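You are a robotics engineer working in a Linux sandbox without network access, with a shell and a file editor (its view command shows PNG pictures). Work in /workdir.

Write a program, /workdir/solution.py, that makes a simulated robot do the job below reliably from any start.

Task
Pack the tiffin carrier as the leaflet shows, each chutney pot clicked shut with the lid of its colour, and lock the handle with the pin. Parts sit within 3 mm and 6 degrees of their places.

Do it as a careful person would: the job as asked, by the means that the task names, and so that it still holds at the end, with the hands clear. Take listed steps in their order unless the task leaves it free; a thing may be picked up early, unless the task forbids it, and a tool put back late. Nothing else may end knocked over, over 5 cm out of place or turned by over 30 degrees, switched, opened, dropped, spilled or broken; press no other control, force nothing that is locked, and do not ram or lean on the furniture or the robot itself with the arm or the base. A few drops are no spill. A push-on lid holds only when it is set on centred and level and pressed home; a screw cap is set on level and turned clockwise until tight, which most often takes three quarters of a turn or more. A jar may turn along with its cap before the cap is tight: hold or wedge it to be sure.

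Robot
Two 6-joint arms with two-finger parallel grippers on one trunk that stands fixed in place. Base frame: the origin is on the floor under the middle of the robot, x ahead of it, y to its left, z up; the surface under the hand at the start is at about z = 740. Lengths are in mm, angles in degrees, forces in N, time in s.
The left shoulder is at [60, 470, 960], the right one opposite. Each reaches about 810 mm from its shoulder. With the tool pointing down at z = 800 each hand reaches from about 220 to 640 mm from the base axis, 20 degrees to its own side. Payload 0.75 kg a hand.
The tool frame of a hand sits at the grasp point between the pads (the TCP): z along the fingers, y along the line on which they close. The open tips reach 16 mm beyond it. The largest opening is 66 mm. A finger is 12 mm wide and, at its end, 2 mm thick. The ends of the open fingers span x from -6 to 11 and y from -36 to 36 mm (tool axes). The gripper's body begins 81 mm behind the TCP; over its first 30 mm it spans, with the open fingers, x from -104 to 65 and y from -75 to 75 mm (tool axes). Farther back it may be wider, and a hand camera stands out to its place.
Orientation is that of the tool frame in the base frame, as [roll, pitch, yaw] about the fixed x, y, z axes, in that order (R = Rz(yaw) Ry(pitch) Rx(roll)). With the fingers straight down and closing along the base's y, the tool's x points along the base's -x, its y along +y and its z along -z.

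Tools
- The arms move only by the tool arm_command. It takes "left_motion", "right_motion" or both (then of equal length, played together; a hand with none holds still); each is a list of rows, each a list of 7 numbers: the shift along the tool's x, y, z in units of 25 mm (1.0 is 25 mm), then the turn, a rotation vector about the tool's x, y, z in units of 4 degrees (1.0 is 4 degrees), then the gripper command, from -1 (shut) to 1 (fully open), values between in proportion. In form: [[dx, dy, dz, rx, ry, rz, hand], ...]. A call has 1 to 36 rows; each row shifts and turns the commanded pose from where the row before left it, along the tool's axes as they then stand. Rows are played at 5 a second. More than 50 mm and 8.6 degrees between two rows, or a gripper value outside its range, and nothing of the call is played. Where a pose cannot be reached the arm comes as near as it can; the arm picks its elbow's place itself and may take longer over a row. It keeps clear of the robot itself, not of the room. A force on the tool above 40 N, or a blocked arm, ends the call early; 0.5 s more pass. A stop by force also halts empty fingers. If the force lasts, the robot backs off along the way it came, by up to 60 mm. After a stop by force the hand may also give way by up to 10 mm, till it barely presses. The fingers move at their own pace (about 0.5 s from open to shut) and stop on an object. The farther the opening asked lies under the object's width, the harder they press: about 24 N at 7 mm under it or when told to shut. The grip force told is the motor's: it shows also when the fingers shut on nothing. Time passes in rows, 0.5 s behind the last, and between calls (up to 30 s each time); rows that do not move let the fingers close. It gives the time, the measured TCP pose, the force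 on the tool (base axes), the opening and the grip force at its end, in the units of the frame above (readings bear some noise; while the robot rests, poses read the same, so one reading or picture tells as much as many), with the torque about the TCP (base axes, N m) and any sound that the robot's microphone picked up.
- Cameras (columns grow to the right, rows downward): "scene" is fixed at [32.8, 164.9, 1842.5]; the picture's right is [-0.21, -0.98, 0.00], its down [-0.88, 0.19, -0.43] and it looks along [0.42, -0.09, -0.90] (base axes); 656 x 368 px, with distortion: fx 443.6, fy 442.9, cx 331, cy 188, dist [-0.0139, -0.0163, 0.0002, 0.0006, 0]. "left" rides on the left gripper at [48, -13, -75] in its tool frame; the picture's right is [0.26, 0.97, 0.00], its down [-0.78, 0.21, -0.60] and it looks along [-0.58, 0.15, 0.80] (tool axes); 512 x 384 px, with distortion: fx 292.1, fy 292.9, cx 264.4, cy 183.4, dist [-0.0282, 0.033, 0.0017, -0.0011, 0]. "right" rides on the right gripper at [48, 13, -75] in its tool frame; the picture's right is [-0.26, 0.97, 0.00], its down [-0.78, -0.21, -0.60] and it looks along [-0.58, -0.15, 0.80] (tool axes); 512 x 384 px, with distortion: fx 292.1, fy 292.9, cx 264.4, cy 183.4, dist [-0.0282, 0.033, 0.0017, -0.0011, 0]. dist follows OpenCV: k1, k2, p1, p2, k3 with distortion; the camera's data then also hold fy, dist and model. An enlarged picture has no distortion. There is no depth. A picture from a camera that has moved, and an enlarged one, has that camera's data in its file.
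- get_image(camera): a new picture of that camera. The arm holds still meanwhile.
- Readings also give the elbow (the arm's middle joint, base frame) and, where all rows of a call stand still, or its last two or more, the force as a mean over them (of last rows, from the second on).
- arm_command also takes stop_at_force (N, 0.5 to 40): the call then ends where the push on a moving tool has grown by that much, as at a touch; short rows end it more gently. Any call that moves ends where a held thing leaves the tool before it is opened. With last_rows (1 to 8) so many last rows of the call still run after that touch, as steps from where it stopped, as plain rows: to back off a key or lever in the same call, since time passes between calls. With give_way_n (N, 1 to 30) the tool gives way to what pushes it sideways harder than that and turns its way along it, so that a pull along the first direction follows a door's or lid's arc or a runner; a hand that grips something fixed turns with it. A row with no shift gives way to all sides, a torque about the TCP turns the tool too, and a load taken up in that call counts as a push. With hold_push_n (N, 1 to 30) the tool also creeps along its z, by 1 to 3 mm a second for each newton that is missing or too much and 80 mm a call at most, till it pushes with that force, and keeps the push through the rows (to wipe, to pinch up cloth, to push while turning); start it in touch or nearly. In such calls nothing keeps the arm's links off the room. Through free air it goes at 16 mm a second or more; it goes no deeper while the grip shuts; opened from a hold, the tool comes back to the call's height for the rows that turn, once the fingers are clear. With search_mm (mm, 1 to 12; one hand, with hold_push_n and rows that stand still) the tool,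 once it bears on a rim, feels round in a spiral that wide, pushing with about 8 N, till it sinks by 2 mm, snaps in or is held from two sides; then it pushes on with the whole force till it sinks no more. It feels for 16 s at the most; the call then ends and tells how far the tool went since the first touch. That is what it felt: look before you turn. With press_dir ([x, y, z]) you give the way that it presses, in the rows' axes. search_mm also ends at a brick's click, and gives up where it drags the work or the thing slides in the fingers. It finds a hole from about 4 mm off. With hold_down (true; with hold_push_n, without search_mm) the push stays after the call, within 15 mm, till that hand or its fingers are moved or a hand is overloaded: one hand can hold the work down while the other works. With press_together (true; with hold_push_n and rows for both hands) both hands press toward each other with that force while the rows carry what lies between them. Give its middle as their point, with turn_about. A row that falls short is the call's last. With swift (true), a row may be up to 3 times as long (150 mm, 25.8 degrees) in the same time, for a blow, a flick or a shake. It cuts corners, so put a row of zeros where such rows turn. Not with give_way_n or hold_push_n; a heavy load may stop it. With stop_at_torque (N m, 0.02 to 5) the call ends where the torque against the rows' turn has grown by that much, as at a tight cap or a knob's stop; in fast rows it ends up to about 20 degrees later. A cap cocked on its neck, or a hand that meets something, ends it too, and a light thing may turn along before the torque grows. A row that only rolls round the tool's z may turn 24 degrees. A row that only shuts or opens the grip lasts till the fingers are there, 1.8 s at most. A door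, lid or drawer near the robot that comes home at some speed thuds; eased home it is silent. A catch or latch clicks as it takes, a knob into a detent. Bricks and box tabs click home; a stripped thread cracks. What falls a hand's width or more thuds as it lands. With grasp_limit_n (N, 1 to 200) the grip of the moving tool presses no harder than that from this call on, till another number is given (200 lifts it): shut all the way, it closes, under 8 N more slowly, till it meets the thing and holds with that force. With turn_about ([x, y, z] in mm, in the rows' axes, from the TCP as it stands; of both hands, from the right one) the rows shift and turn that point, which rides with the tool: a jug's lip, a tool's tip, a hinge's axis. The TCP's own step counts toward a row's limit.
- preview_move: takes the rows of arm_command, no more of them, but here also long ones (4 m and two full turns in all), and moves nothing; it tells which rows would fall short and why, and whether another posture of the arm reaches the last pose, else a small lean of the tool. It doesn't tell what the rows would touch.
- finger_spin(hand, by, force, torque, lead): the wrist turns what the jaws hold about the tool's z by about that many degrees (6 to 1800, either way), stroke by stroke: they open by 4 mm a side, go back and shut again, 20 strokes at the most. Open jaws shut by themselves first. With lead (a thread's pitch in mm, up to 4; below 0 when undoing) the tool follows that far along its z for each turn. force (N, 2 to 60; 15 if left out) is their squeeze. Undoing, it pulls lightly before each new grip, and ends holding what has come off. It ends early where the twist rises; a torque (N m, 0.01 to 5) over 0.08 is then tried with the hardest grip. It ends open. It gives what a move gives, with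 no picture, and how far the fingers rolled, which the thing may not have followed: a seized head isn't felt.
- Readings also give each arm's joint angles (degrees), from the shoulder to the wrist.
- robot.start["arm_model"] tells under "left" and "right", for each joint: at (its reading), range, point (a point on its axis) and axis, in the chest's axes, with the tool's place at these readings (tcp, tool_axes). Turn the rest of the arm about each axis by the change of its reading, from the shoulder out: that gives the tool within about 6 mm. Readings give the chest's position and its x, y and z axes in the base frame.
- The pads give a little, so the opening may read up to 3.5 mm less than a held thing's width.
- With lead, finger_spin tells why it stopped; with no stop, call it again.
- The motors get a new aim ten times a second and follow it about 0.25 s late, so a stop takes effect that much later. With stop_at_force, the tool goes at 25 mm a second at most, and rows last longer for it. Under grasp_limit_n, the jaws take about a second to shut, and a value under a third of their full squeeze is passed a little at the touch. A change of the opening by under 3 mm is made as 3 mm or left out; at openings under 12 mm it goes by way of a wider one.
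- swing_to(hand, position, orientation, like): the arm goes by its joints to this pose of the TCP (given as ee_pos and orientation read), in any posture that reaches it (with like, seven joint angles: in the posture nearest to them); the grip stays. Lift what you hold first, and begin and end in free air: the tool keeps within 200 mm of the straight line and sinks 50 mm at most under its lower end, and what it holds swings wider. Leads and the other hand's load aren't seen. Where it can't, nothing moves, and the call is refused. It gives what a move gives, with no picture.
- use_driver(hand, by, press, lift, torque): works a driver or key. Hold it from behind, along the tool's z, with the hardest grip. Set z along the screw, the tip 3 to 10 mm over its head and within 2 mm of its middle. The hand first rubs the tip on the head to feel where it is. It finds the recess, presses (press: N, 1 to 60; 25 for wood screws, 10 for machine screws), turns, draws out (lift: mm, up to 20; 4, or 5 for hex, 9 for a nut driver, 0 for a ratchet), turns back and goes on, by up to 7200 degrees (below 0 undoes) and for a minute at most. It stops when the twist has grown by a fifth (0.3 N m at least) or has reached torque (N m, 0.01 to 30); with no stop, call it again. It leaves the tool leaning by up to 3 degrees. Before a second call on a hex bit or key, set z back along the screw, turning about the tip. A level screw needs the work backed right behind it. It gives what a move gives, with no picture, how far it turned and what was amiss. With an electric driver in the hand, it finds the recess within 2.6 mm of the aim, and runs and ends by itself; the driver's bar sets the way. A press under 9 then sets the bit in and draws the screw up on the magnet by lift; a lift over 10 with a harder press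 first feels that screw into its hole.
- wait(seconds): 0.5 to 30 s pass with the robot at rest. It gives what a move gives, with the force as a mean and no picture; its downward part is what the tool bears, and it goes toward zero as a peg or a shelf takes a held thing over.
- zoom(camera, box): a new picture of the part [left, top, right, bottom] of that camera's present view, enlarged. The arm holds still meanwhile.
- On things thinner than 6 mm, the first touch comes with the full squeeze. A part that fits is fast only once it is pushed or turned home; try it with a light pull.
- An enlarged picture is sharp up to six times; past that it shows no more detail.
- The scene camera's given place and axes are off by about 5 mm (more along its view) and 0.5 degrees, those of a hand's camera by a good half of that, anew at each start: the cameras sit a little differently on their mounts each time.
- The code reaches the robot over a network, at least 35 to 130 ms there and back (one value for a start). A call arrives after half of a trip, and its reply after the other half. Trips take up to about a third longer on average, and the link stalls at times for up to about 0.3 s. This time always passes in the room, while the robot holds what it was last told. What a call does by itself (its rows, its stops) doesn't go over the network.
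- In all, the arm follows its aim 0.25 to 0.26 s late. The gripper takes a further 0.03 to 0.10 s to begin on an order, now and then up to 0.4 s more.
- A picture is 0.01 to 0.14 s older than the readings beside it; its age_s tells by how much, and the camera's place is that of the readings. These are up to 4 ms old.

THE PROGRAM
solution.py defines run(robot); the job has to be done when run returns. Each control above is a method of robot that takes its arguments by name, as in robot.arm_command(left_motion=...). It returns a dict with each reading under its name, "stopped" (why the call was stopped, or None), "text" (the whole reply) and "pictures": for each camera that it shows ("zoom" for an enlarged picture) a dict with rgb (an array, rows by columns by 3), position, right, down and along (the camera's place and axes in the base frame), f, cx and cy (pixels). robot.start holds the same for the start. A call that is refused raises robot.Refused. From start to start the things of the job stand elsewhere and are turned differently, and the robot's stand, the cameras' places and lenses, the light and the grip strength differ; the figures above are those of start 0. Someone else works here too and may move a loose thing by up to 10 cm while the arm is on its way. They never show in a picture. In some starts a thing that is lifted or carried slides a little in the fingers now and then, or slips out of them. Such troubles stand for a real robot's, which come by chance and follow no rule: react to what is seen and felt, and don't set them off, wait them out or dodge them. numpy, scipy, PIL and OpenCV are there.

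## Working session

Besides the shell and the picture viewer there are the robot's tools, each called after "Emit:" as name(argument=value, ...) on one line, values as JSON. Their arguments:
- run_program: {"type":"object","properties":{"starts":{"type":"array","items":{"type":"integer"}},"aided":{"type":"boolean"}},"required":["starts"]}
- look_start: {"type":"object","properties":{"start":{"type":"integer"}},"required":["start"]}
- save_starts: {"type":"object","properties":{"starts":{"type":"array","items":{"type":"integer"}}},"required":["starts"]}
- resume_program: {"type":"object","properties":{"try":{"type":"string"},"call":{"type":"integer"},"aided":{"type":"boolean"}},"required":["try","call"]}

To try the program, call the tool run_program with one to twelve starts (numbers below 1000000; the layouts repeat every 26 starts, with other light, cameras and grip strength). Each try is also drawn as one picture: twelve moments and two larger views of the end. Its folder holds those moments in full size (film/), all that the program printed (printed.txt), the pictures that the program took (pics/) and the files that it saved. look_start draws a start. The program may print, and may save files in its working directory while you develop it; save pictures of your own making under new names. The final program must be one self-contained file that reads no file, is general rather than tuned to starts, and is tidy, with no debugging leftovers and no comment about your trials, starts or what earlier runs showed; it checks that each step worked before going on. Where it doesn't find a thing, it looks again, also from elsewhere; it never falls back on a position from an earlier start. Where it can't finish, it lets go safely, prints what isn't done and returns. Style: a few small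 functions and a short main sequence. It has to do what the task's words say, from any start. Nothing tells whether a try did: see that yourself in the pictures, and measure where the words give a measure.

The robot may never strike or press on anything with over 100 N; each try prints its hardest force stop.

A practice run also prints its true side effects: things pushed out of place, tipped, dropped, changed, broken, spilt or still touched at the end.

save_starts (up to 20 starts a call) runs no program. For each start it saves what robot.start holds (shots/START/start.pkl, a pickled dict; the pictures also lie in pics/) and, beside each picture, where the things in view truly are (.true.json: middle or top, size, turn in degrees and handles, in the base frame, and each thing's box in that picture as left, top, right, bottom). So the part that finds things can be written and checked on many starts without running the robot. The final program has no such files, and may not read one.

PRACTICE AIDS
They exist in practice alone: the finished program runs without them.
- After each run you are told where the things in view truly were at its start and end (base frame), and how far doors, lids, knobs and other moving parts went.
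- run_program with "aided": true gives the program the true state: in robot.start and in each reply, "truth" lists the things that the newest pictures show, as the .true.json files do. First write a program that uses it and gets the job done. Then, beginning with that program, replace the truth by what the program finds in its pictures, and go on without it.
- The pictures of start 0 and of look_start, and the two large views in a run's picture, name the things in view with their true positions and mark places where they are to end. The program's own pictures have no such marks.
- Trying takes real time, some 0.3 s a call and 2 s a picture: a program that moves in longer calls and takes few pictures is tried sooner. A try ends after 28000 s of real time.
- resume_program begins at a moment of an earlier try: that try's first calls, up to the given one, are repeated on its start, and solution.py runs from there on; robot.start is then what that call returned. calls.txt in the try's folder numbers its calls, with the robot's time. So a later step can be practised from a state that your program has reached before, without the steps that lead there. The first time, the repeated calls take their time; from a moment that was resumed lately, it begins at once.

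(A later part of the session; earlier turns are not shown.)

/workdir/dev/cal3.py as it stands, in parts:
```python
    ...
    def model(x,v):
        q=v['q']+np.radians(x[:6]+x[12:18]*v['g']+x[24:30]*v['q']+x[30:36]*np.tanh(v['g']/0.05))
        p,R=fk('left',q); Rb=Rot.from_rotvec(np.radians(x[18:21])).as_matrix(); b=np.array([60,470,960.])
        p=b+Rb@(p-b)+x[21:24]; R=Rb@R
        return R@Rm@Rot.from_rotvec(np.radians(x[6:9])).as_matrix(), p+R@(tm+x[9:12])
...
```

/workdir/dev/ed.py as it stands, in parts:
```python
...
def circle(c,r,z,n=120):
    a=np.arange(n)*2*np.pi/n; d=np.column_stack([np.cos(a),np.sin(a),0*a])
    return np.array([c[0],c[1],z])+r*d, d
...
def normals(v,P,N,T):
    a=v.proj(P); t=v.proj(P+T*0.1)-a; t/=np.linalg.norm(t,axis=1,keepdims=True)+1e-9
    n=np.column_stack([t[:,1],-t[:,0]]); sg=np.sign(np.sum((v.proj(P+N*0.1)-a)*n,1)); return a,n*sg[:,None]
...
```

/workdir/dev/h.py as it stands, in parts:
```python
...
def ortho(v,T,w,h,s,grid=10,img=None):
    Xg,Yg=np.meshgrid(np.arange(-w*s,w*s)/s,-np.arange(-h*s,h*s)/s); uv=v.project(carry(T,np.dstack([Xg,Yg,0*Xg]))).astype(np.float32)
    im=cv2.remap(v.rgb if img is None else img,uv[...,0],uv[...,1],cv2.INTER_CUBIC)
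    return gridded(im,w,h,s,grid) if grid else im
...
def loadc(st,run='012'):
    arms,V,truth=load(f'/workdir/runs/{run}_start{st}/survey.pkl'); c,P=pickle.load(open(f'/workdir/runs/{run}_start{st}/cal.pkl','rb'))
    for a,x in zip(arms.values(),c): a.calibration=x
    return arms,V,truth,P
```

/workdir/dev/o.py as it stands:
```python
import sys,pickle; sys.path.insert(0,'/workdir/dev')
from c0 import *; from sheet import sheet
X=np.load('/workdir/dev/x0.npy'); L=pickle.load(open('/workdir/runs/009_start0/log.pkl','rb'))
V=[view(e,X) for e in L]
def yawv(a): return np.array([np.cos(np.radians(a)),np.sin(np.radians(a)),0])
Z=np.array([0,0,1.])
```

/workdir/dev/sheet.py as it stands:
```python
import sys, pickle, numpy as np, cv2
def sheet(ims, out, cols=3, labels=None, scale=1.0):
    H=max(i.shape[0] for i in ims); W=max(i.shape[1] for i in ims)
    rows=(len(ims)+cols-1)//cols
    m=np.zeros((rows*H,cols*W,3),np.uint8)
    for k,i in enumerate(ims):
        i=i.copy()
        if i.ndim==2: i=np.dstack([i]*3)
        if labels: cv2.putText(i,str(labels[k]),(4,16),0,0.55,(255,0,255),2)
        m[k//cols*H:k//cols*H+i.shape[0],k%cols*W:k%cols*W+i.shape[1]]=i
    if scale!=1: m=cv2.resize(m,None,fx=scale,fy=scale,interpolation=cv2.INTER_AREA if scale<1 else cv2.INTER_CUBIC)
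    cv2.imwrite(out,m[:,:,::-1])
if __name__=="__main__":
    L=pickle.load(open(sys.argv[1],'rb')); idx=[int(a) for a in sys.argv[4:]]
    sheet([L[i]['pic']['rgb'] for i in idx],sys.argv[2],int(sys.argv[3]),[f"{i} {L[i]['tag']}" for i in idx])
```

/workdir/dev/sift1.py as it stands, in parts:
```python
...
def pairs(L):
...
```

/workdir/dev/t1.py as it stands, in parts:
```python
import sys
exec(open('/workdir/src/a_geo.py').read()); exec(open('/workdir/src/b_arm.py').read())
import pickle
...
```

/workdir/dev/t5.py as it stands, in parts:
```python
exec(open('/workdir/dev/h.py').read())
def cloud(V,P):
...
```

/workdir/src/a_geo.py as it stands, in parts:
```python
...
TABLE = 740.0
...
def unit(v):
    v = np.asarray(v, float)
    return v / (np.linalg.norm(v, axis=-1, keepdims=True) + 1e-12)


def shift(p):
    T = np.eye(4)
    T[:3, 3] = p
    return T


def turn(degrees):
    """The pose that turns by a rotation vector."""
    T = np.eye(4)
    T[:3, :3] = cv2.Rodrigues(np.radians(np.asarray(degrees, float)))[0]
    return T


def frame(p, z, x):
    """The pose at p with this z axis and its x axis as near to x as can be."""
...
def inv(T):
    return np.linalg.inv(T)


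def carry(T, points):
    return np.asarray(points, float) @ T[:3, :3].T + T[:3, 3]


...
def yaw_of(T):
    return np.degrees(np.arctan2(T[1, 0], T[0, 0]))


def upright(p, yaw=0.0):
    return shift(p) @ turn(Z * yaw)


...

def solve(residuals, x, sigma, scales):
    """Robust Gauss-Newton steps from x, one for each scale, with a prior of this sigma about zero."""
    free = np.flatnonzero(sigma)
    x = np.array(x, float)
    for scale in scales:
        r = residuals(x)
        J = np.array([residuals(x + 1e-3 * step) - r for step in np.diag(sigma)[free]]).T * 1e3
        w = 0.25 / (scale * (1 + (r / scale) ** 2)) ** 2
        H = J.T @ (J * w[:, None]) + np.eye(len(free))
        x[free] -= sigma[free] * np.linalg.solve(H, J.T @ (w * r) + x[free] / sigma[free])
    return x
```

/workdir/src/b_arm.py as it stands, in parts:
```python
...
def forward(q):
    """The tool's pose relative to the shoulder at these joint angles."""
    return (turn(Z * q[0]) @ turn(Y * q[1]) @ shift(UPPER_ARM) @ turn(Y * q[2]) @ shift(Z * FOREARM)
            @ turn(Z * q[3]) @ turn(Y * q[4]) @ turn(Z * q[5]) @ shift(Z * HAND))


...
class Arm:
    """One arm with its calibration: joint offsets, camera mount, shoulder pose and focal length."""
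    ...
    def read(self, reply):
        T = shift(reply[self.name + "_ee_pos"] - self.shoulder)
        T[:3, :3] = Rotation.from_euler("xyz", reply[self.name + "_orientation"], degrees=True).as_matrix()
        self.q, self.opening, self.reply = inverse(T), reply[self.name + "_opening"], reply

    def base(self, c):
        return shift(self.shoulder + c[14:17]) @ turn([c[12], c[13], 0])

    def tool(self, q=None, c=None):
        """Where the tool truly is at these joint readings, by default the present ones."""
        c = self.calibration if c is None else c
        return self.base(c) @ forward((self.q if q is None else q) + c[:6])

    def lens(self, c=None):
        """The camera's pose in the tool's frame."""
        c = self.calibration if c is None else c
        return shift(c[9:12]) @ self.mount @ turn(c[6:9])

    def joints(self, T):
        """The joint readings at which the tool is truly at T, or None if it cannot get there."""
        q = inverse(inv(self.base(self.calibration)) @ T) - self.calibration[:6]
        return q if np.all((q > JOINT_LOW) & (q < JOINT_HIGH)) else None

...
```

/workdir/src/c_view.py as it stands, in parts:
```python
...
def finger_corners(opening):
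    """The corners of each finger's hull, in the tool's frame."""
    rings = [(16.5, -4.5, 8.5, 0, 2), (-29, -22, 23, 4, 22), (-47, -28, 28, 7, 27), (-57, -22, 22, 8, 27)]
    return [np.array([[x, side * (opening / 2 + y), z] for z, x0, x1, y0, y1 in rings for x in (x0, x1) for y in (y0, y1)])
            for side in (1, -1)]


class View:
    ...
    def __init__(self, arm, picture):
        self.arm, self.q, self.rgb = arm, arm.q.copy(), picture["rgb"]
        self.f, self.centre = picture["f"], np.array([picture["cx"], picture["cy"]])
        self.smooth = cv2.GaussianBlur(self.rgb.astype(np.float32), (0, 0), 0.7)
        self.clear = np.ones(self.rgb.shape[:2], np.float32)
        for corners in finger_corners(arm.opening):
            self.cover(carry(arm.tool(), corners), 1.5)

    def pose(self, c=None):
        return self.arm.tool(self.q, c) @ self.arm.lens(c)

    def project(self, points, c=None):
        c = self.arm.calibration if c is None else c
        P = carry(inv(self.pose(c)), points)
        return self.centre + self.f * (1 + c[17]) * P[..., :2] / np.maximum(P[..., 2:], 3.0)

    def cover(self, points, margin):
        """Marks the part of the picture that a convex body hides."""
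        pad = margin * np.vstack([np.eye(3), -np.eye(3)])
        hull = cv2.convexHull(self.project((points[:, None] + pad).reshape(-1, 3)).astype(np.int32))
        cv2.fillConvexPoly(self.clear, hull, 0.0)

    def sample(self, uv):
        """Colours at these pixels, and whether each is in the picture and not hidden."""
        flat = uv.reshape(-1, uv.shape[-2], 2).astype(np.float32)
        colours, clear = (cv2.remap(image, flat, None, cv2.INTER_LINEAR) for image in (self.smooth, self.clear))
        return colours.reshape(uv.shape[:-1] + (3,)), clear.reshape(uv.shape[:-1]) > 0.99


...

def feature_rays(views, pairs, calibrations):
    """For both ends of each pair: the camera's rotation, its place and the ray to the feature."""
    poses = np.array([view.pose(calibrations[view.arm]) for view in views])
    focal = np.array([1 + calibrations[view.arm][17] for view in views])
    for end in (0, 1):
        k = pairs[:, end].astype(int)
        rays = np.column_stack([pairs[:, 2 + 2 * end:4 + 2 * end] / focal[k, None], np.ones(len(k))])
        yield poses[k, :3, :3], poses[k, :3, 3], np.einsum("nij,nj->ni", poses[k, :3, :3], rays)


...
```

View /workdir/tmp/a.png

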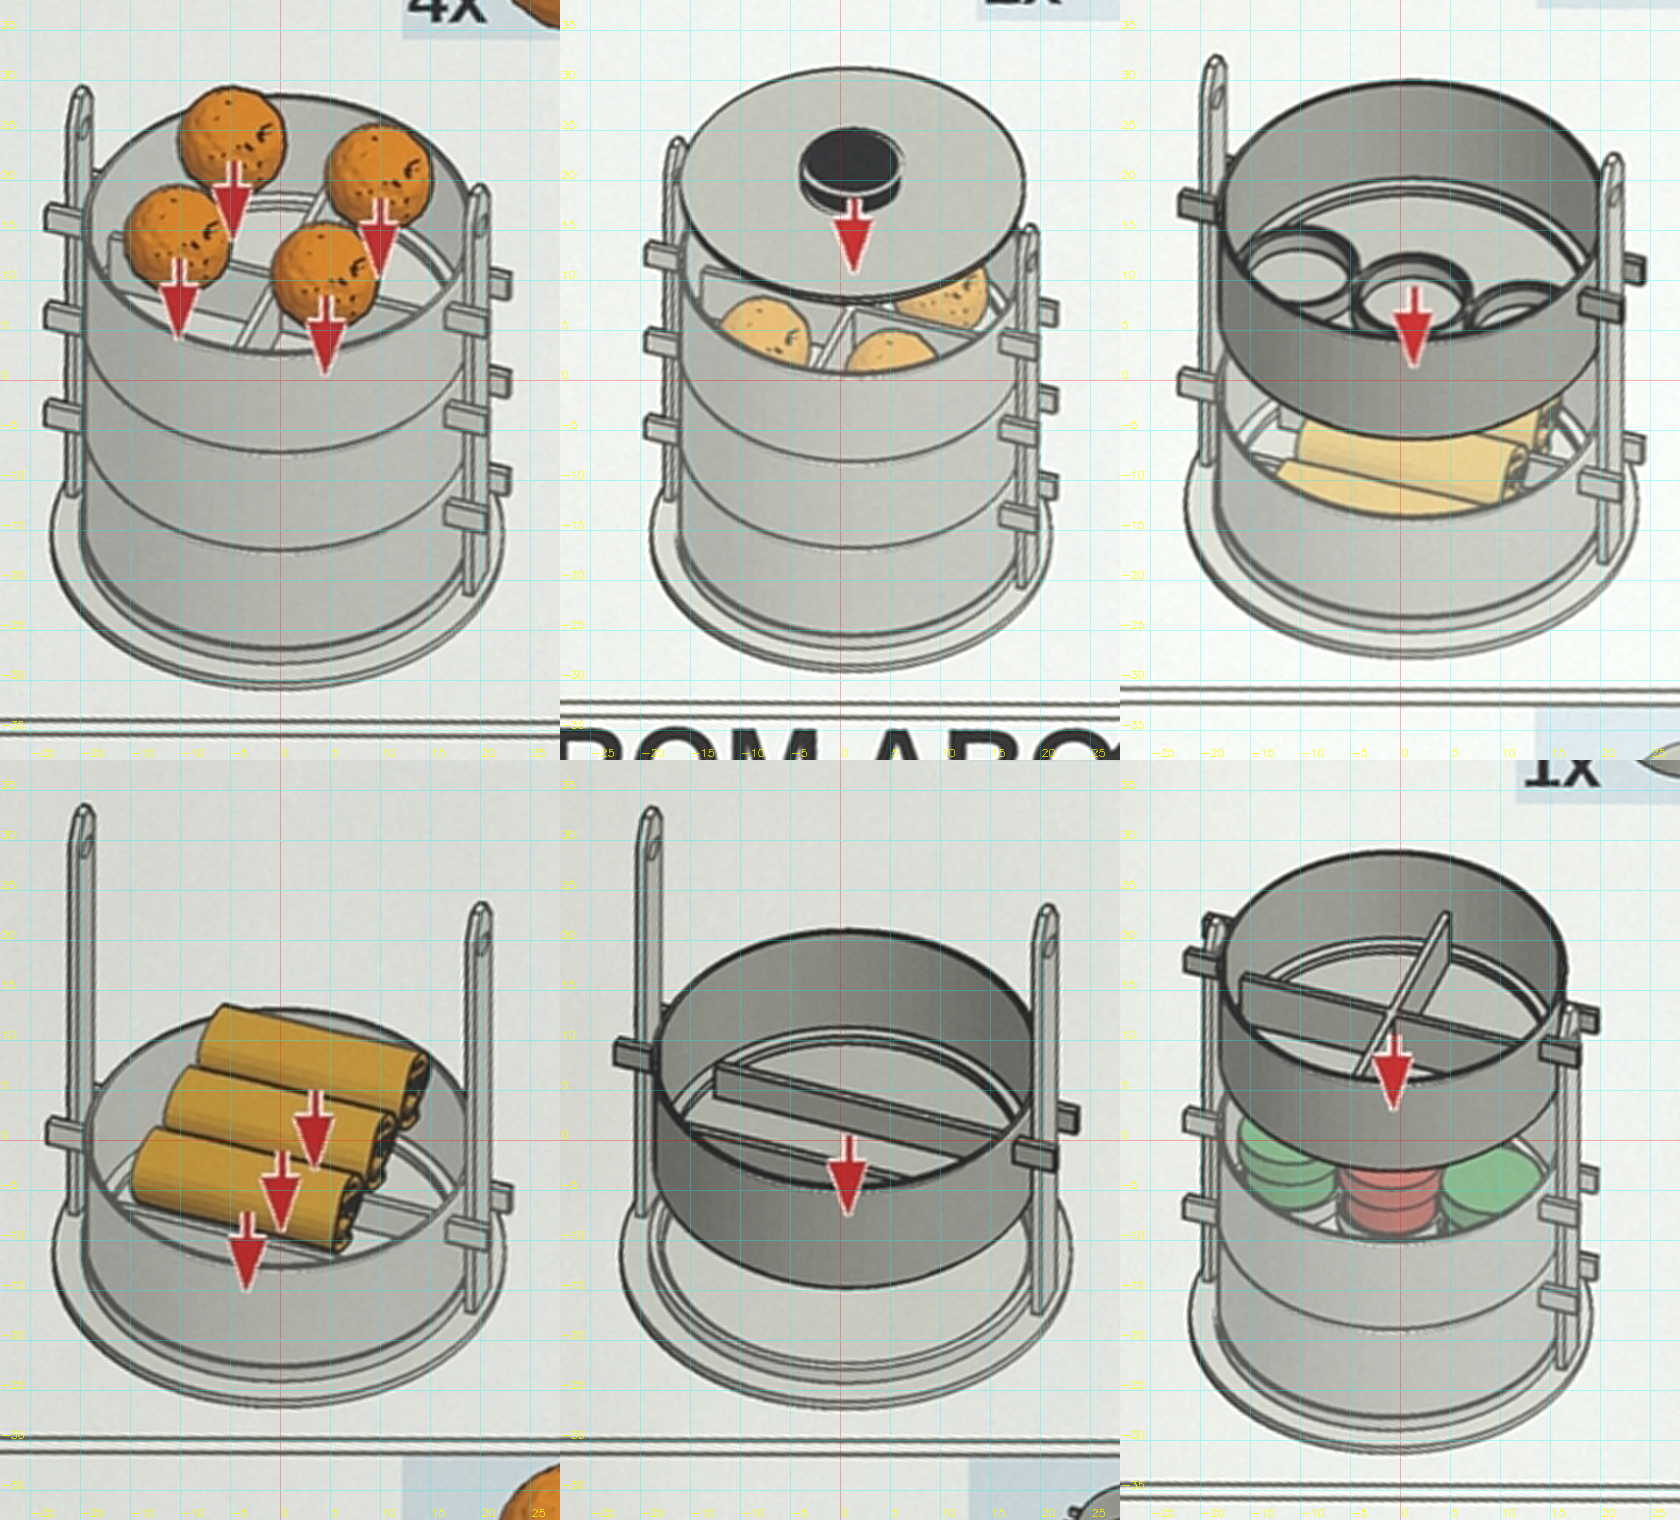

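```bash
cd /workdir; python3 - <<'E'
exec(open('dev/o.py').read())
up=unit([0.577,0,1]); ex=np.array([0,-1.,0]); n=np.cross(ex,up); o=np.array([645,0,740.])
ims=[]
for i,uv in ((52,(420,170)),(53,(100,260)),(42,(195,305))):
    v=V[i]; d=v.ray(np.array(uv,float)); p=v.t+d*((o-v.t)@n)/(d@n)
    ims.append(ortho(v,p,ex,up,46,46,6.2,10))
ims+=[L[i]['pic']['rgb'] for i in (1,2,3,4,7,8)]
sheet(ims,'tmp/a.png',3)
E
```

```text
(no output)
```

View /workdir/tmp/a.png

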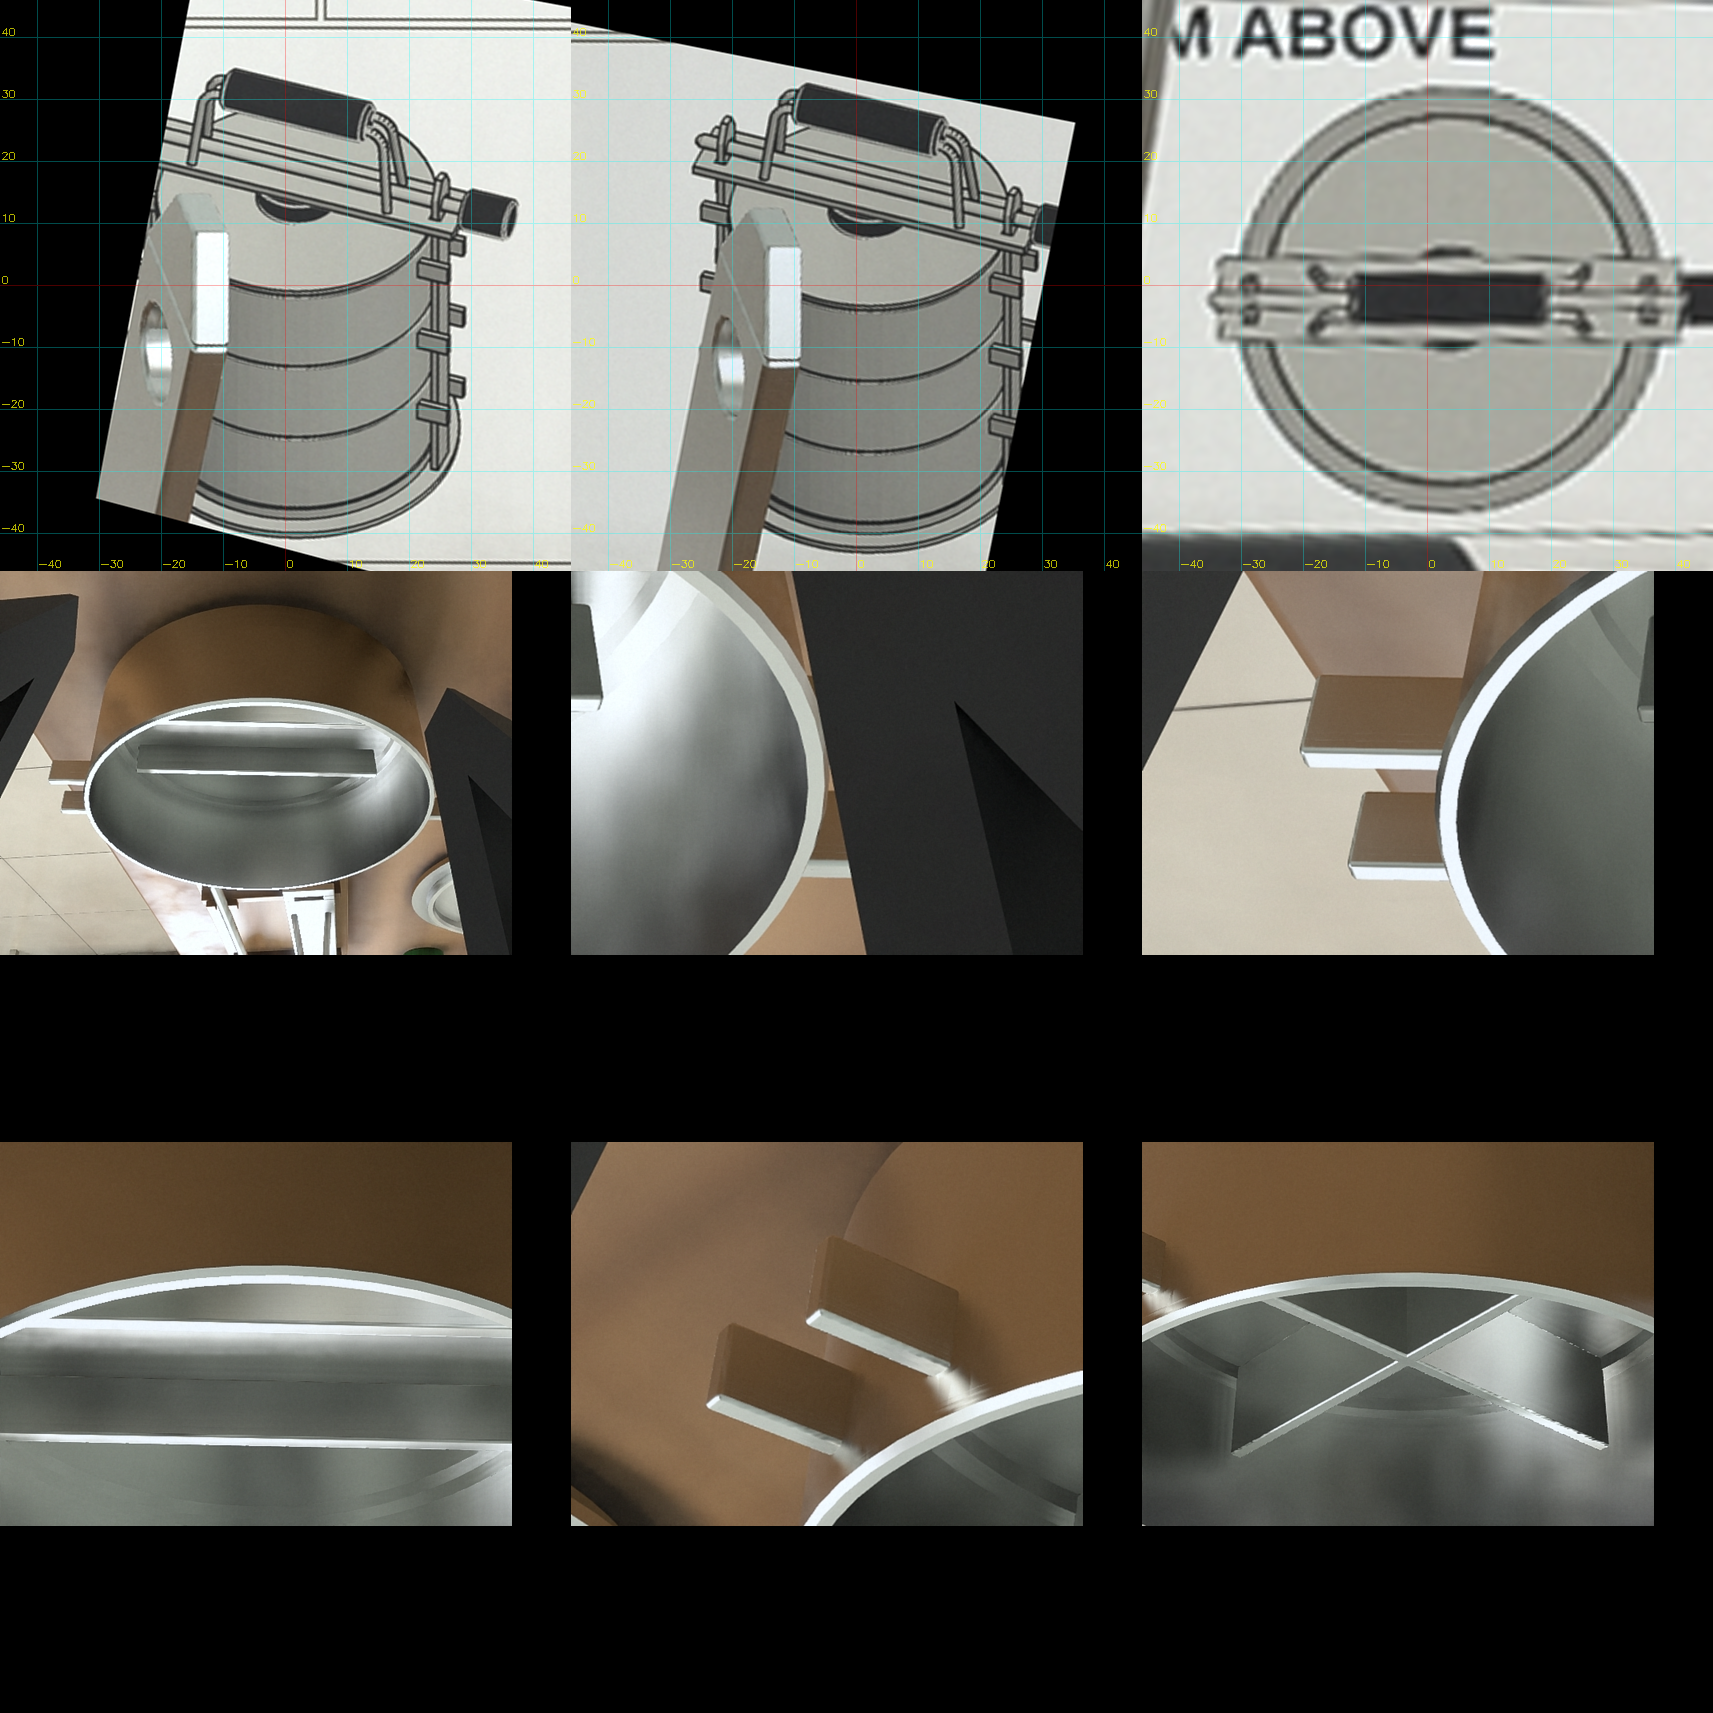

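```bash
cd /workdir; python3 - <<'E'
import re
s=open('src/a_geo.py').read()
s=s.replace("def solve(residuals, x, sigma, scales):","def solve(residuals, x, sigma, scales, trust=0.25):").replace("w = 0.25 / (scale","w = trust / (scale")
open('src/a_geo.py','w').write(s)
s=open('src/c_view.py').read()
s=s.replace('''        self.clear = np.ones(self.rgb.shape[:2], np.float32)
        for corners in finger_corners(arm.opening):
            self.cover(carry(arm.tool(), corners), 1.5)

    def pose(self, c=None):
        return self.arm.tool(self.q, c) @ self.arm.lens(c)

    def project(self, points, c=None):
        c = self.arm.calibration if c is None else c
        P = carry(inv(self.pose(c)), points)
        return self.centre + self.f * (1 + c[17]) * P[..., :2] / np.maximum(P[..., 2:], 3.0)
''','''        self.clear = np.ones(self.rgb.shape[:2], np.float32)
        self.place()
        for corners in finger_corners(arm.opening):
            self.cover(carry(arm.tool(), corners), 1.5)

    def place(self):
        """Works out where the camera was, by the arm's present calibration."""
        self.pose = self.arm.tool(self.q) @ self.arm.lens()
        self.eye, self.focal = self.pose[:3, 3], self.f * (1 + self.arm.calibration[17])

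    def project(self, points):
        P = (points - self.eye) @ self.pose[:3, :3]
        return self.centre + self.focal * P[..., :2] / np.maximum(P[..., 2:], 3.0)

    def pixel(self, point):
        """The size of a pixel at this point."""
        return max((point - self.eye) @ self.pose[:3, 2], 3.0) / self.focal
''')
s=s[:s.index('def feature_rays')]+'''def feature_rays(views, pairs):
    """For both ends of each pair: the camera's rotation, its place and the ray to the feature."""
    poses, zooms = np.array([view.pose for view in views]), np.array([view.focal / view.f for view in views])
    for end in (0, 1):
        k = pairs[:, end].astype(int)
        rays = np.column_stack([pairs[:, 2 + 2 * end:4 + 2 * end] / zooms[k, None], np.ones(len(k))])
        yield poses[k, :3, :3], poses[k, :3, 3], np.einsum("nij,nj->ni", poses[k, :3, :3], rays)


def epipolar_misses(views, pairs):
    """By how many pixels the two rays of each pair miss each other."""
    (Ra, pa, a), (Rb, pb, b) = feature_rays(views, pairs)
    na, nb = np.cross(pb - pa, a), np.cross(pb - pa, b)
    slopes = np.hstack([np.einsum("nji,nj->ni", Rb, na)[:, :2], np.einsum("nji,nj->ni", Ra, nb)[:, :2]])
    return views[0].f * np.sum(na * b, 1) / np.linalg.norm(slopes, axis=1)


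def calibrate(arms, views, misses, scales, more=()):
    """Fits both arms' calibrations, and more unknowns of these sigmas, so that misses(unknowns) vanish."""
    def residuals(x):
        for arm, c in zip(arms, x[:36].reshape(2, 18)):
            arm.calibration = c.copy()
        for view in views:
            view.place()
        return misses(x[36:])

    start = np.concatenate([arm.calibration for arm in arms] + [np.zeros(len(more))])
    x = solve(residuals, start, np.r_[Arm.SIGMA, Arm.SIGMA, more], scales)
    residuals(x)
    return x[36:]

'''
open('src/c_view.py','w').write(s)
s=open('src/b_arm.py').read()
s=s.replace('''    def base(self, c):
        return shift(self.shoulder + c[14:17]) @ turn([c[12], c[13], 0])

    def tool(self, q=None, c=None):
        """Where the tool truly is at these joint readings, by default the present ones."""
        c = self.calibration if c is None else c
        return self.base(c) @ forward((self.q if q is None else q) + c[:6])

    def lens(self, c=None):
        """The camera's pose in the tool's frame."""
        c = self.calibration if c is None else c
        return shift(c[9:12]) @ self.mount @ turn(c[6:9])
''','''    def base(self):
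        return shift(self.shoulder + self.calibration[14:17]) @ turn([*self.calibration[12:14], 0])

    def tool(self, q=None):
        """Where the tool truly is at these joint readings, by default the present ones."""
        return self.base() @ forward((self.q if q is None else q) + self.calibration[:6])

    def lens(self):
        """The camera's pose in the tool's frame."""
        return shift(self.calibration[9:12]) @ self.mount @ turn(self.calibration[6:9])
''').replace("inv(self.base(self.calibration))","inv(self.base())")
open('src/b_arm.py','w').write(s)
E
cat > src/d_shapes.py <<'E'

# ---------------------------------------------------------------- the parts' shapes

def disc(radius, z, n=72, x=0.0):
    a = np.arange(n) * 2 * np.pi / n
    return np.column_stack([x + radius * np.cos(a), radius * np.sin(a), np.full(n, float(z))])


def can(radius, z0, z1, n=48):
    return np.vstack([disc(radius, z0, n), disc(radius, z1, n)])


def rod(radius, x0, x1, z=0.0):
    return can(radius, x0, x1, 32)[:, [2, 0, 1]] + Z * z


def box(xs, ys, zs):
    return np.array(list(itertools.product(xs, ys, zs)), float)


def ball(radius, n=400):
    z, a = np.linspace(-1, 1, n), np.arange(n) * np.pi * (3 - 5 ** 0.5)
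    return radius * np.column_stack([np.sqrt(1 - z * z) * np.cos(a), np.sqrt(1 - z * z) * np.sin(a), z])


def likeness(colours, cue):
    """From 0 to 1: how much these colours look like a part with this cue, and not like the table."""
    logs = np.log(colours + 4)
    a, b = logs[..., 0] - logs[..., 1], logs[..., 1] - logs[..., 2]
    ramp = lambda v, low, high: np.clip((v - low) / (high - low), 0, 1)
    if cue == "green":
        return ramp(-a, 0.05, 0.3) * ramp(b, -0.02, 0.1)
    if cue == "red":
        return ramp(1.3 * a - b, 0.15, 0.55)
    if cue == "food":
        return ramp(b - 1.3 * a, 0.08, 0.3) * ramp(a, -0.15, -0.05)
    if cue == "black":
        return ramp(-logs[..., 0], -5.0, -4.3) * ramp(-a - b, -0.6, -0.3)
    return ramp(-a - b, -0.6, -0.15)


class Shape:
    """A rigid part as convex pieces, each with the colour cue of its outline ("any": just an edge).

    The first piece's cue and its middle height serve to find the part. rest is the height of its origin
    above the table, period the turn after which it looks the same, freedom the sigma of its pose as
    it lies about, and slack how far its true outline strays from the model.
    """

    def __init__(self, name, pieces, rest=0.0, period=0, freedom=(8, 8, 5, 0, 0, 0), slack=0.15):
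        self.name, self.pieces, self.rest, self.period = name, pieces, rest, period
        self.freedom, self.slack = np.array(freedom, float), slack
        self.corners = np.vstack([points for points, _ in pieces])
        self.middle = (self.corners.min(0) + self.corners.max(0)) / 2
        self.size = np.linalg.norm(self.corners - self.middle, axis=1).max()


RIM, RIM_HEIGHT, TIN_FLOOR, PITCH = 61.5, 48.0, 3.0, 40.4
POST, POST_TOP, HOLE_HEIGHT = 67.5, 174.3, 159.5
TURNING = (8, 8, 3, 0, 0, 6)
TIN_PIECES = [(disc(RIM, RIM_HEIGHT, 96), "steel")] + [
    (box([62 * sx, 75 * sx], [8.2 * sy, 10.7 * sy], [44]), "steel") for sx in (1, -1) for sy in (1, -1)]
POSTS = [(np.vstack([box([s * (POST - 1.25), s * (POST + 1.25)], [-7, 7], [130, 166.3]),
                     box([s * (POST - 1), s * (POST + 1)], [-2.4, 2.4], [POST_TOP])]), "any") for s in (1, -1)]

TIN = Shape("tin", TIN_PIECES, period=180, freedom=TURNING)
INSIDES = {
    "ribbed tin": Shape("ribs", [(box([-48, 48], [15 * s, 17 * s], [18]), "any") for s in (1, -1)]),
    "three-well tin": Shape("wells", [(disc(r, 11, 48, x), "any") for x in (-38, 0, 38) for r in (17, 19)]),
    "quartered tin": Shape("dividers", [(box([-56, 56], [-1, 1], [25]), "any"), (box([-1, 1], [-56, 56], [25]), "any")])}
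BASE = Shape("carrier", [(disc(72, 4, 96), "steel")])
LID = Shape("tiffin lid", [(disc(62, 8.5, 96), "steel"), (can(15, 8.5, 19), "black")], freedom=(8, 8, 3, 0, 0, 0))
HANDLE = Shape("handle", [(box([-78, 78], [-14, 14], [2.5]), "steel"), (np.vstack([rod(9, -33.5, 33.5, 44), rod(7.5, -35, 35, 44)]), "black")],
               rest=20, period=180, freedom=TURNING)
PIN = Shape("pin", [(np.vstack([rod(9, -100.5, -81.5), rod(7.5, -102, -80)]), "black"), (rod(3, -78, 77), "any")],
            rest=23.5, period=360, freedom=TURNING)
ROLL = Shape("cheela roll", [(rod(12.8, -34.5, 34.5), "food")], rest=12.8, period=180, freedom=(8, 8, 5, 0, 6, 8), slack=0.4)
LADDOO = Shape("laddoo", [(ball(16.6), "food")], rest=16.5, slack=0.4)
POTS = {colour: Shape(colour + " pot", [(can(16, 0, 27), colour)]) for colour in ("green", "red")}
CAPS = {colour: Shape(colour + " lid", [(can(17.7, 0, 9), colour)]) for colour in ("green", "red")}

E
cat > src/e_fit.py <<'E'

# ---------------------------------------------------------------- finding and fitting

def outline(view, points, T):
    """Points along a convex piece's outline in a view, with their pixels and outward normals."""
    uv = view.project(carry(T, points))
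    k = cv2.convexHull(uv.astype(np.float32), returnPoints=False)[:, 0]
    k = np.r_[k, k[0]]
    sides = np.diff(uv[k], axis=0)
    run = np.r_[0, np.cumsum(np.linalg.norm(sides, axis=1))]
    n = int(np.clip(run[-1] / 4, 12, 100))
    at = (np.arange(n) + 0.5) * run[-1] / n
    P = np.column_stack([np.interp(at, run, points[k, axis]) for axis in range(3)])
    along = unit(sides[np.minimum(np.searchsorted(run, at, "right"), len(sides)) - 1])
    return P, view.project(carry(T, P)), np.column_stack([along[:, 1], -along[:, 0]])


def edge_marks(view, shape, T, reach):
    """For each outline point in sight: the point, the edge's pixel, the normal, the edge's offset in mm
    and whether there is a likely edge within reach at all."""
    mm = view.pixel(carry(T, shape.middle))
    span = max(reach / mm, 1.5)
    step = max(0.5, span / 24)
    wide = max(4, round(0.5 / mm / step))
    s = np.arange(-round(span / step) - wide, round(span / step) + wide + 1) * step
    marks = [np.zeros((0, 9))]
    for points, cue in shape.pieces:
        P, uv, normal = outline(view, points, T)
        colours, clear = view.sample(uv[:, None] + normal[:, None] * s[:, None])
        pair = lambda a, k: (a[:, wide - k:len(s) - wide - k], a[:, wide + k:len(s) - wide + k])
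        strength = np.linalg.norm(np.subtract(*pair(colours, 1)), axis=2)
        if cue == "any":
            likely = np.linalg.norm(np.subtract(*pair(np.log(colours + 20), 3)), axis=2) / 0.3
        else:
            likely = np.subtract(*pair(likeness(colours, cue), wide)) / 0.7
        likely = np.clip(likely, 0, 1) * np.logical_and(*pair(clear, wide))
        k = np.argmax((np.sqrt(strength) * likely * np.exp(-(s[wide:-wide] / span) ** 2))[:, 1:-1], 1) + 1
        rows = np.arange(len(k))
        low, peak, high = (strength[rows, k + d] for d in (-1, 0, 1))
        offset = s[wide:-wide][k] + step * np.clip((low - high) / np.minimum(2 * (low - 2 * peak + high), -1e-3), -1, 1)
        found = likely[rows, k] > 0.3
        if cue != "any" or reach <= 2:
            marks.append(np.column_stack([P, uv + normal * offset[:, None], normal, offset * mm, found])[clear[:, len(s) // 2]])
    return np.vstack(marks)


def mark_misses(view, T, marks):
    """By how many pixels the outline at pose T misses these edge marks."""
    return np.sum((view.project(carry(T, marks[:, :3])) - marks[:, 3:5]) * marks[:, 5:7], axis=1)


def nudge(T, x, about):
    return about @ shift(x[:3]) @ turn(x[3:]) @ inv(about) @ T


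def views_of(views, shape, T, most=8):
    """Those views that show this place best."""
    point = carry(T, shape.middle)
    seen = [view for view in views if view.sample(view.project(point[None]))[1][0]]
    return sorted(seen, key=lambda view: view.pixel(point) / unit(view.eye - point)[2] ** 2)[:most]


def support(views, shape, T):
    """The share of the outline in sight that has an edge right on it; 0 if too little is in sight."""
    hits = []
    for view in views:
        near = 2 * shape.slack + max(0.25, 0.7 * view.pixel(carry(T, shape.middle)))
        marks = edge_marks(view, shape, T, min(2.0, 2 * near))
        hits += list(marks[:, 8] * (abs(marks[:, 7]) < near))
    return np.mean(hits) if len(hits) >= 15 else 0.0


def fit(views, shape, T, sigma=None, about=None, reach=8.0):
    """The pose near T at which the shape's outline lies on the pictures' edges, and its support.

    sigma tells how free the pose is along and about the axes of the frame about (by default the part's own).
    """
    sigma = shape.freedom if sigma is None else np.array(sigma, float)
    about = T if about is None else about
    x = np.zeros(6)
    for reach in np.geomspace(reach, 1.0, 6) if views else ():
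        now = nudge(T, x, about)
        seen = [(view, view.pixel(carry(now, shape.middle)), edge_marks(view, shape, now, reach)) for view in views]
        seen = [(view, mm, marks[marks[:, 8] > 0]) for view, mm, marks in seen]

        def misses(x):
            moved = nudge(T, x, about)
            return np.concatenate([mark_misses(view, moved, marks) * mm / np.hypot(shape.slack, 0.4 * mm)
                                   for view, mm, marks in seen])

        x = solve(misses, x, sigma, [1.5 * reach] * 2, trust=0.3 * reach)
    return nudge(T, x, about), support(views, shape, nudge(T, x, about))


def plan_view(views, cue, xs, ys, z):
    """The mean likeness, over the views, of each point of a level grid."""
    grid = np.dstack([*np.meshgrid(xs, ys, indexing="ij"), np.full((len(xs), len(ys)), z)]).astype(np.float32)
    total, weight = np.zeros((2,) + grid.shape[:2], np.float32)
    for view in views:
        colours, clear = view.sample(view.project(grid))
        w = clear * unit(view.eye - grid)[..., 2] ** 8
        total += w * likeness(colours, cue)
        weight += w
    return total / (weight + 1e-3)


def stencil(shape, yaw, step):
    """A filter that answers to the shape's outline from above: plus just inside it, minus just outside."""
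    cue, half = shape.pieces[0][1], int((np.linalg.norm(shape.corners[:, :2], axis=1).max() + 8) / step)
    cover = np.zeros((16 * half + 8,) * 2, np.uint8)
    for points, _ in shape.pieces:
        if abs(points[:, 2].mean() - shape.pieces[0][0][:, 2].mean()) < 5:
            flat = carry(turn(Z * yaw), points)[:, 1::-1] * 8 / step + 8 * half + 4
            cv2.fillConvexPoly(cover, cv2.convexHull(flat.astype(np.int32)), 255)
    cover = cv2.resize(cover.astype(np.float32), (2 * half + 1,) * 2, interpolation=cv2.INTER_AREA)
    kernel = cv2.GaussianBlur(cover, (0, 0), 1.0 / step) - cv2.GaussianBlur(cover, (0, 0), 4.0 / step)
    return 2 * kernel / abs(kernel).sum()


def find(views, shape, low, high, count, z=None):
    """Up to count fitted poses of the shape between these corners of the table, each with its support."""
    step, z = 2.0, TABLE + shape.rest if z is None else z
    xs, ys = (np.arange(a - shape.size, b + shape.size, step) for a, b in zip(low, high))
    image = plan_view(views, shape.pieces[0][1], xs, ys, z + shape.pieces[0][0][:, 2].mean())
    best, yaws = np.zeros((2,) + image.shape, np.float32)
    for yaw in np.arange(0, max(shape.period, 1), 150 / shape.size):
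        answer = cv2.filter2D(image, -1, stencil(shape, yaw, step), borderType=cv2.BORDER_REPLICATE)
        yaws[answer > best], best = yaw, np.maximum(best, answer)
    found = []
    for _ in range(count):
        i, j = np.unravel_index(best.argmax(), best.shape)
        T = upright([xs[i], ys[j], z], yaws[i, j])
        found.append(fit(views_of(views, shape, T), shape, T, reach=6.0))
        cv2.circle(best, (int(j), int(i)), int(0.8 * shape.size / step), 0.0, -1)
    return sorted(found, key=lambda pair: -pair[1])

E
python3 - <<'E'
s=open('/workdir/dev/h.py').read()
s=s.replace("    for a,x in zip(arms.values(),c): a.calibration=x\n","    for a,x in zip(arms.values(),c): a.calibration=x\n    for v in V: v.place()\n")
s+='''
def draw(v,things,scale=1,crop=None):
    im=cv2.resize(v.rgb,None,fx=scale,fy=scale,interpolation=cv2.INTER_CUBIC) if scale!=1 else v.rgb.copy()
    for sh,T in things:
        m=edge_marks(v,sh,T,2.0); near=2*sh.slack+max(.25,.7*v.pixel(carry(T,sh.middle)))
        for a,r in zip(v.project(carry(T,m[:,:3])),m):
            cv2.circle(im,tuple(np.round(((a+.5)*scale-.5)*16).astype(int)),16,(0,255,255) if r[8] and abs(r[7])<near else (255,0,255),-1,cv2.LINE_AA,4)
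    return im
'''
open('/workdir/dev/h.py','w').write(s)
E
cat > dev/t6.py <<'E'
exec(open('/workdir/dev/h.py').read())
NAMES={'tin':('ribbed tin','three well tin','quartered tin'),'carrier':('tiffin carrier',),'handle':('carrying handle',),'green pot':('green chutney pot',),'red pot':('red chutney pot',)}
for st in map(int,sys.argv[1:]):
    arms,V,truth,P=loadc(st); print('start',st)
    for sh,n in ((TIN,5),(BASE,2),(LID,2),(HANDLE,2),(PIN,2),(ROLL,6),(LADDOO,8),(POTS['green'],5),(CAPS['green'],5),(POTS['red'],3),(CAPS['red'],3)):
        t=time.time(); F=find(V,sh,(240,-450),(800,700),n); o=[]
        for T,s in F:
            c=carry(T,sh.middle); tr=[a for a in truth if a['name'] in NAMES.get(sh.name,(sh.name,)) and np.linalg.norm(np.array(a['centre'][:2])-c[:2])<15]
            if tr:
                a=tr[0]; o.append(f"[{s:.2f} {c[0]-a['centre'][0]:.1f},{c[1]-a['centre'][1]:.1f},{T[2,3]-(sh.rest if sh.rest<19 else 0)-a['foot_top_z'][0]:.1f}"+(f" y{(yaw_of(T)-a['yaw']+90)%180-90:.1f}]" if sh.period else "]"))
            else: o.append(f"{s:.2f}"+(f"({c[0]:.0f},{c[1]:.0f},{T[2,3]:.1f})" if s>0.55 else ""))
        print(' ',sh.name,f'{time.time()-t:.1f}s',' '.join(o))
E
OMP_NUM_THREADS=1 python3 dev/t6.py 0 11
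```

```text
start 0
  tin 1.7s [0.63 -8.2,2.5,-0.3 y0.7] [0.60 -7.2,1.4,-0.7 y0.0] [0.55 -7.4,2.0,-0.7 y-0.2] 0.13 0.12
  carrier 0.6s [0.91 -6.4,3.1,2.5] 0.23
  tiffin lid 0.6s [0.74 -7.7,2.3,1.7] 0.15
  handle 1.4s [0.68 -6.7,2.5,0.9 y0.1] 0.00
  pin 3.0s 0.32 0.22
  cheela roll 0.9s [0.98 -5.5,3.5,0.7 y0.0] [0.98 -5.7,2.3,1.0 y-0.4] [0.86 -5.8,3.0,1.1 y0.0] 0.48 0.48 0.39
  laddoo 0.6s [0.99 -6.2,3.3,-0.2] [0.99 -6.2,2.7,-0.1] [0.98 -5.8,2.5,1.0] [0.97 -6.1,2.6,2.4] 0.73(690,-286,753.1) 0.62(499,-160,757.5) 0.54 0.51
  green pot 0.5s [0.87 -6.1,3.2,0.4] [0.84 -6.1,2.0,-0.4] 0.47 0.46 0.43
  green lid 0.5s 0.95(624,-263,741.0) 0.82(568,-32,741.2) 0.67(488,-42,744.4) 0.49 0.47
  red pot 0.5s [0.83 -6.1,3.6,-0.0] 0.46 0.45
  red lid 0.5s 0.85(514,-104,741.9) 0.77(514,-103,741.9) 0.71(403,-64,745.2)
start 11
  tin 1.5s [0.61 -4.3,4.8,1.9 y0.2] [0.57 -3.2,5.8,1.1 y0.9] [0.53 -4.8,8.3,-1.3 y0.4] 0.17 0.12
  carrier 0.5s [0.89 -0.9,7.7,3.9] 0.16
  tiffin lid 0.6s [0.77 -3.0,7.1,1.4] 0.19
  handle 1.3s [0.79 -0.3,5.9,2.6 y0.9] 0.15
  pin 2.9s 0.42 0.26
  cheela roll 1.0s [0.99 3.4,6.1,1.4 y0.3] [0.98 2.7,5.4,2.5 y0.6] [0.97 4.0,6.7,2.1 y0.5] 0.54 0.52 0.40
  laddoo 0.6s [1.00 1.0,6.9,2.8] [0.99 0.4,8.1,3.1] [0.99 3.5,8.3,1.3] [0.93 3.8,7.4,-0.9] 0.55 0.54 0.50 0.46
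  green pot 0.5s [0.89 2.6,7.4,-0.5] [0.83 1.6,7.7,-1.1] 0.50 0.48 0.46
  green lid 0.5s 0.99(596,23,742.9) 0.91(660,-164,741.1) 0.66(409,-75,745.9) 0.58(505,31,745.5) 0.46
  red pot 0.5s [0.86 2.9,7.9,-1.0] 0.46 0.44
  red lid 0.5s 0.77(524,-71,742.8) 0.75(524,-71,743.1) 0.62(468,-72,745.4)
```

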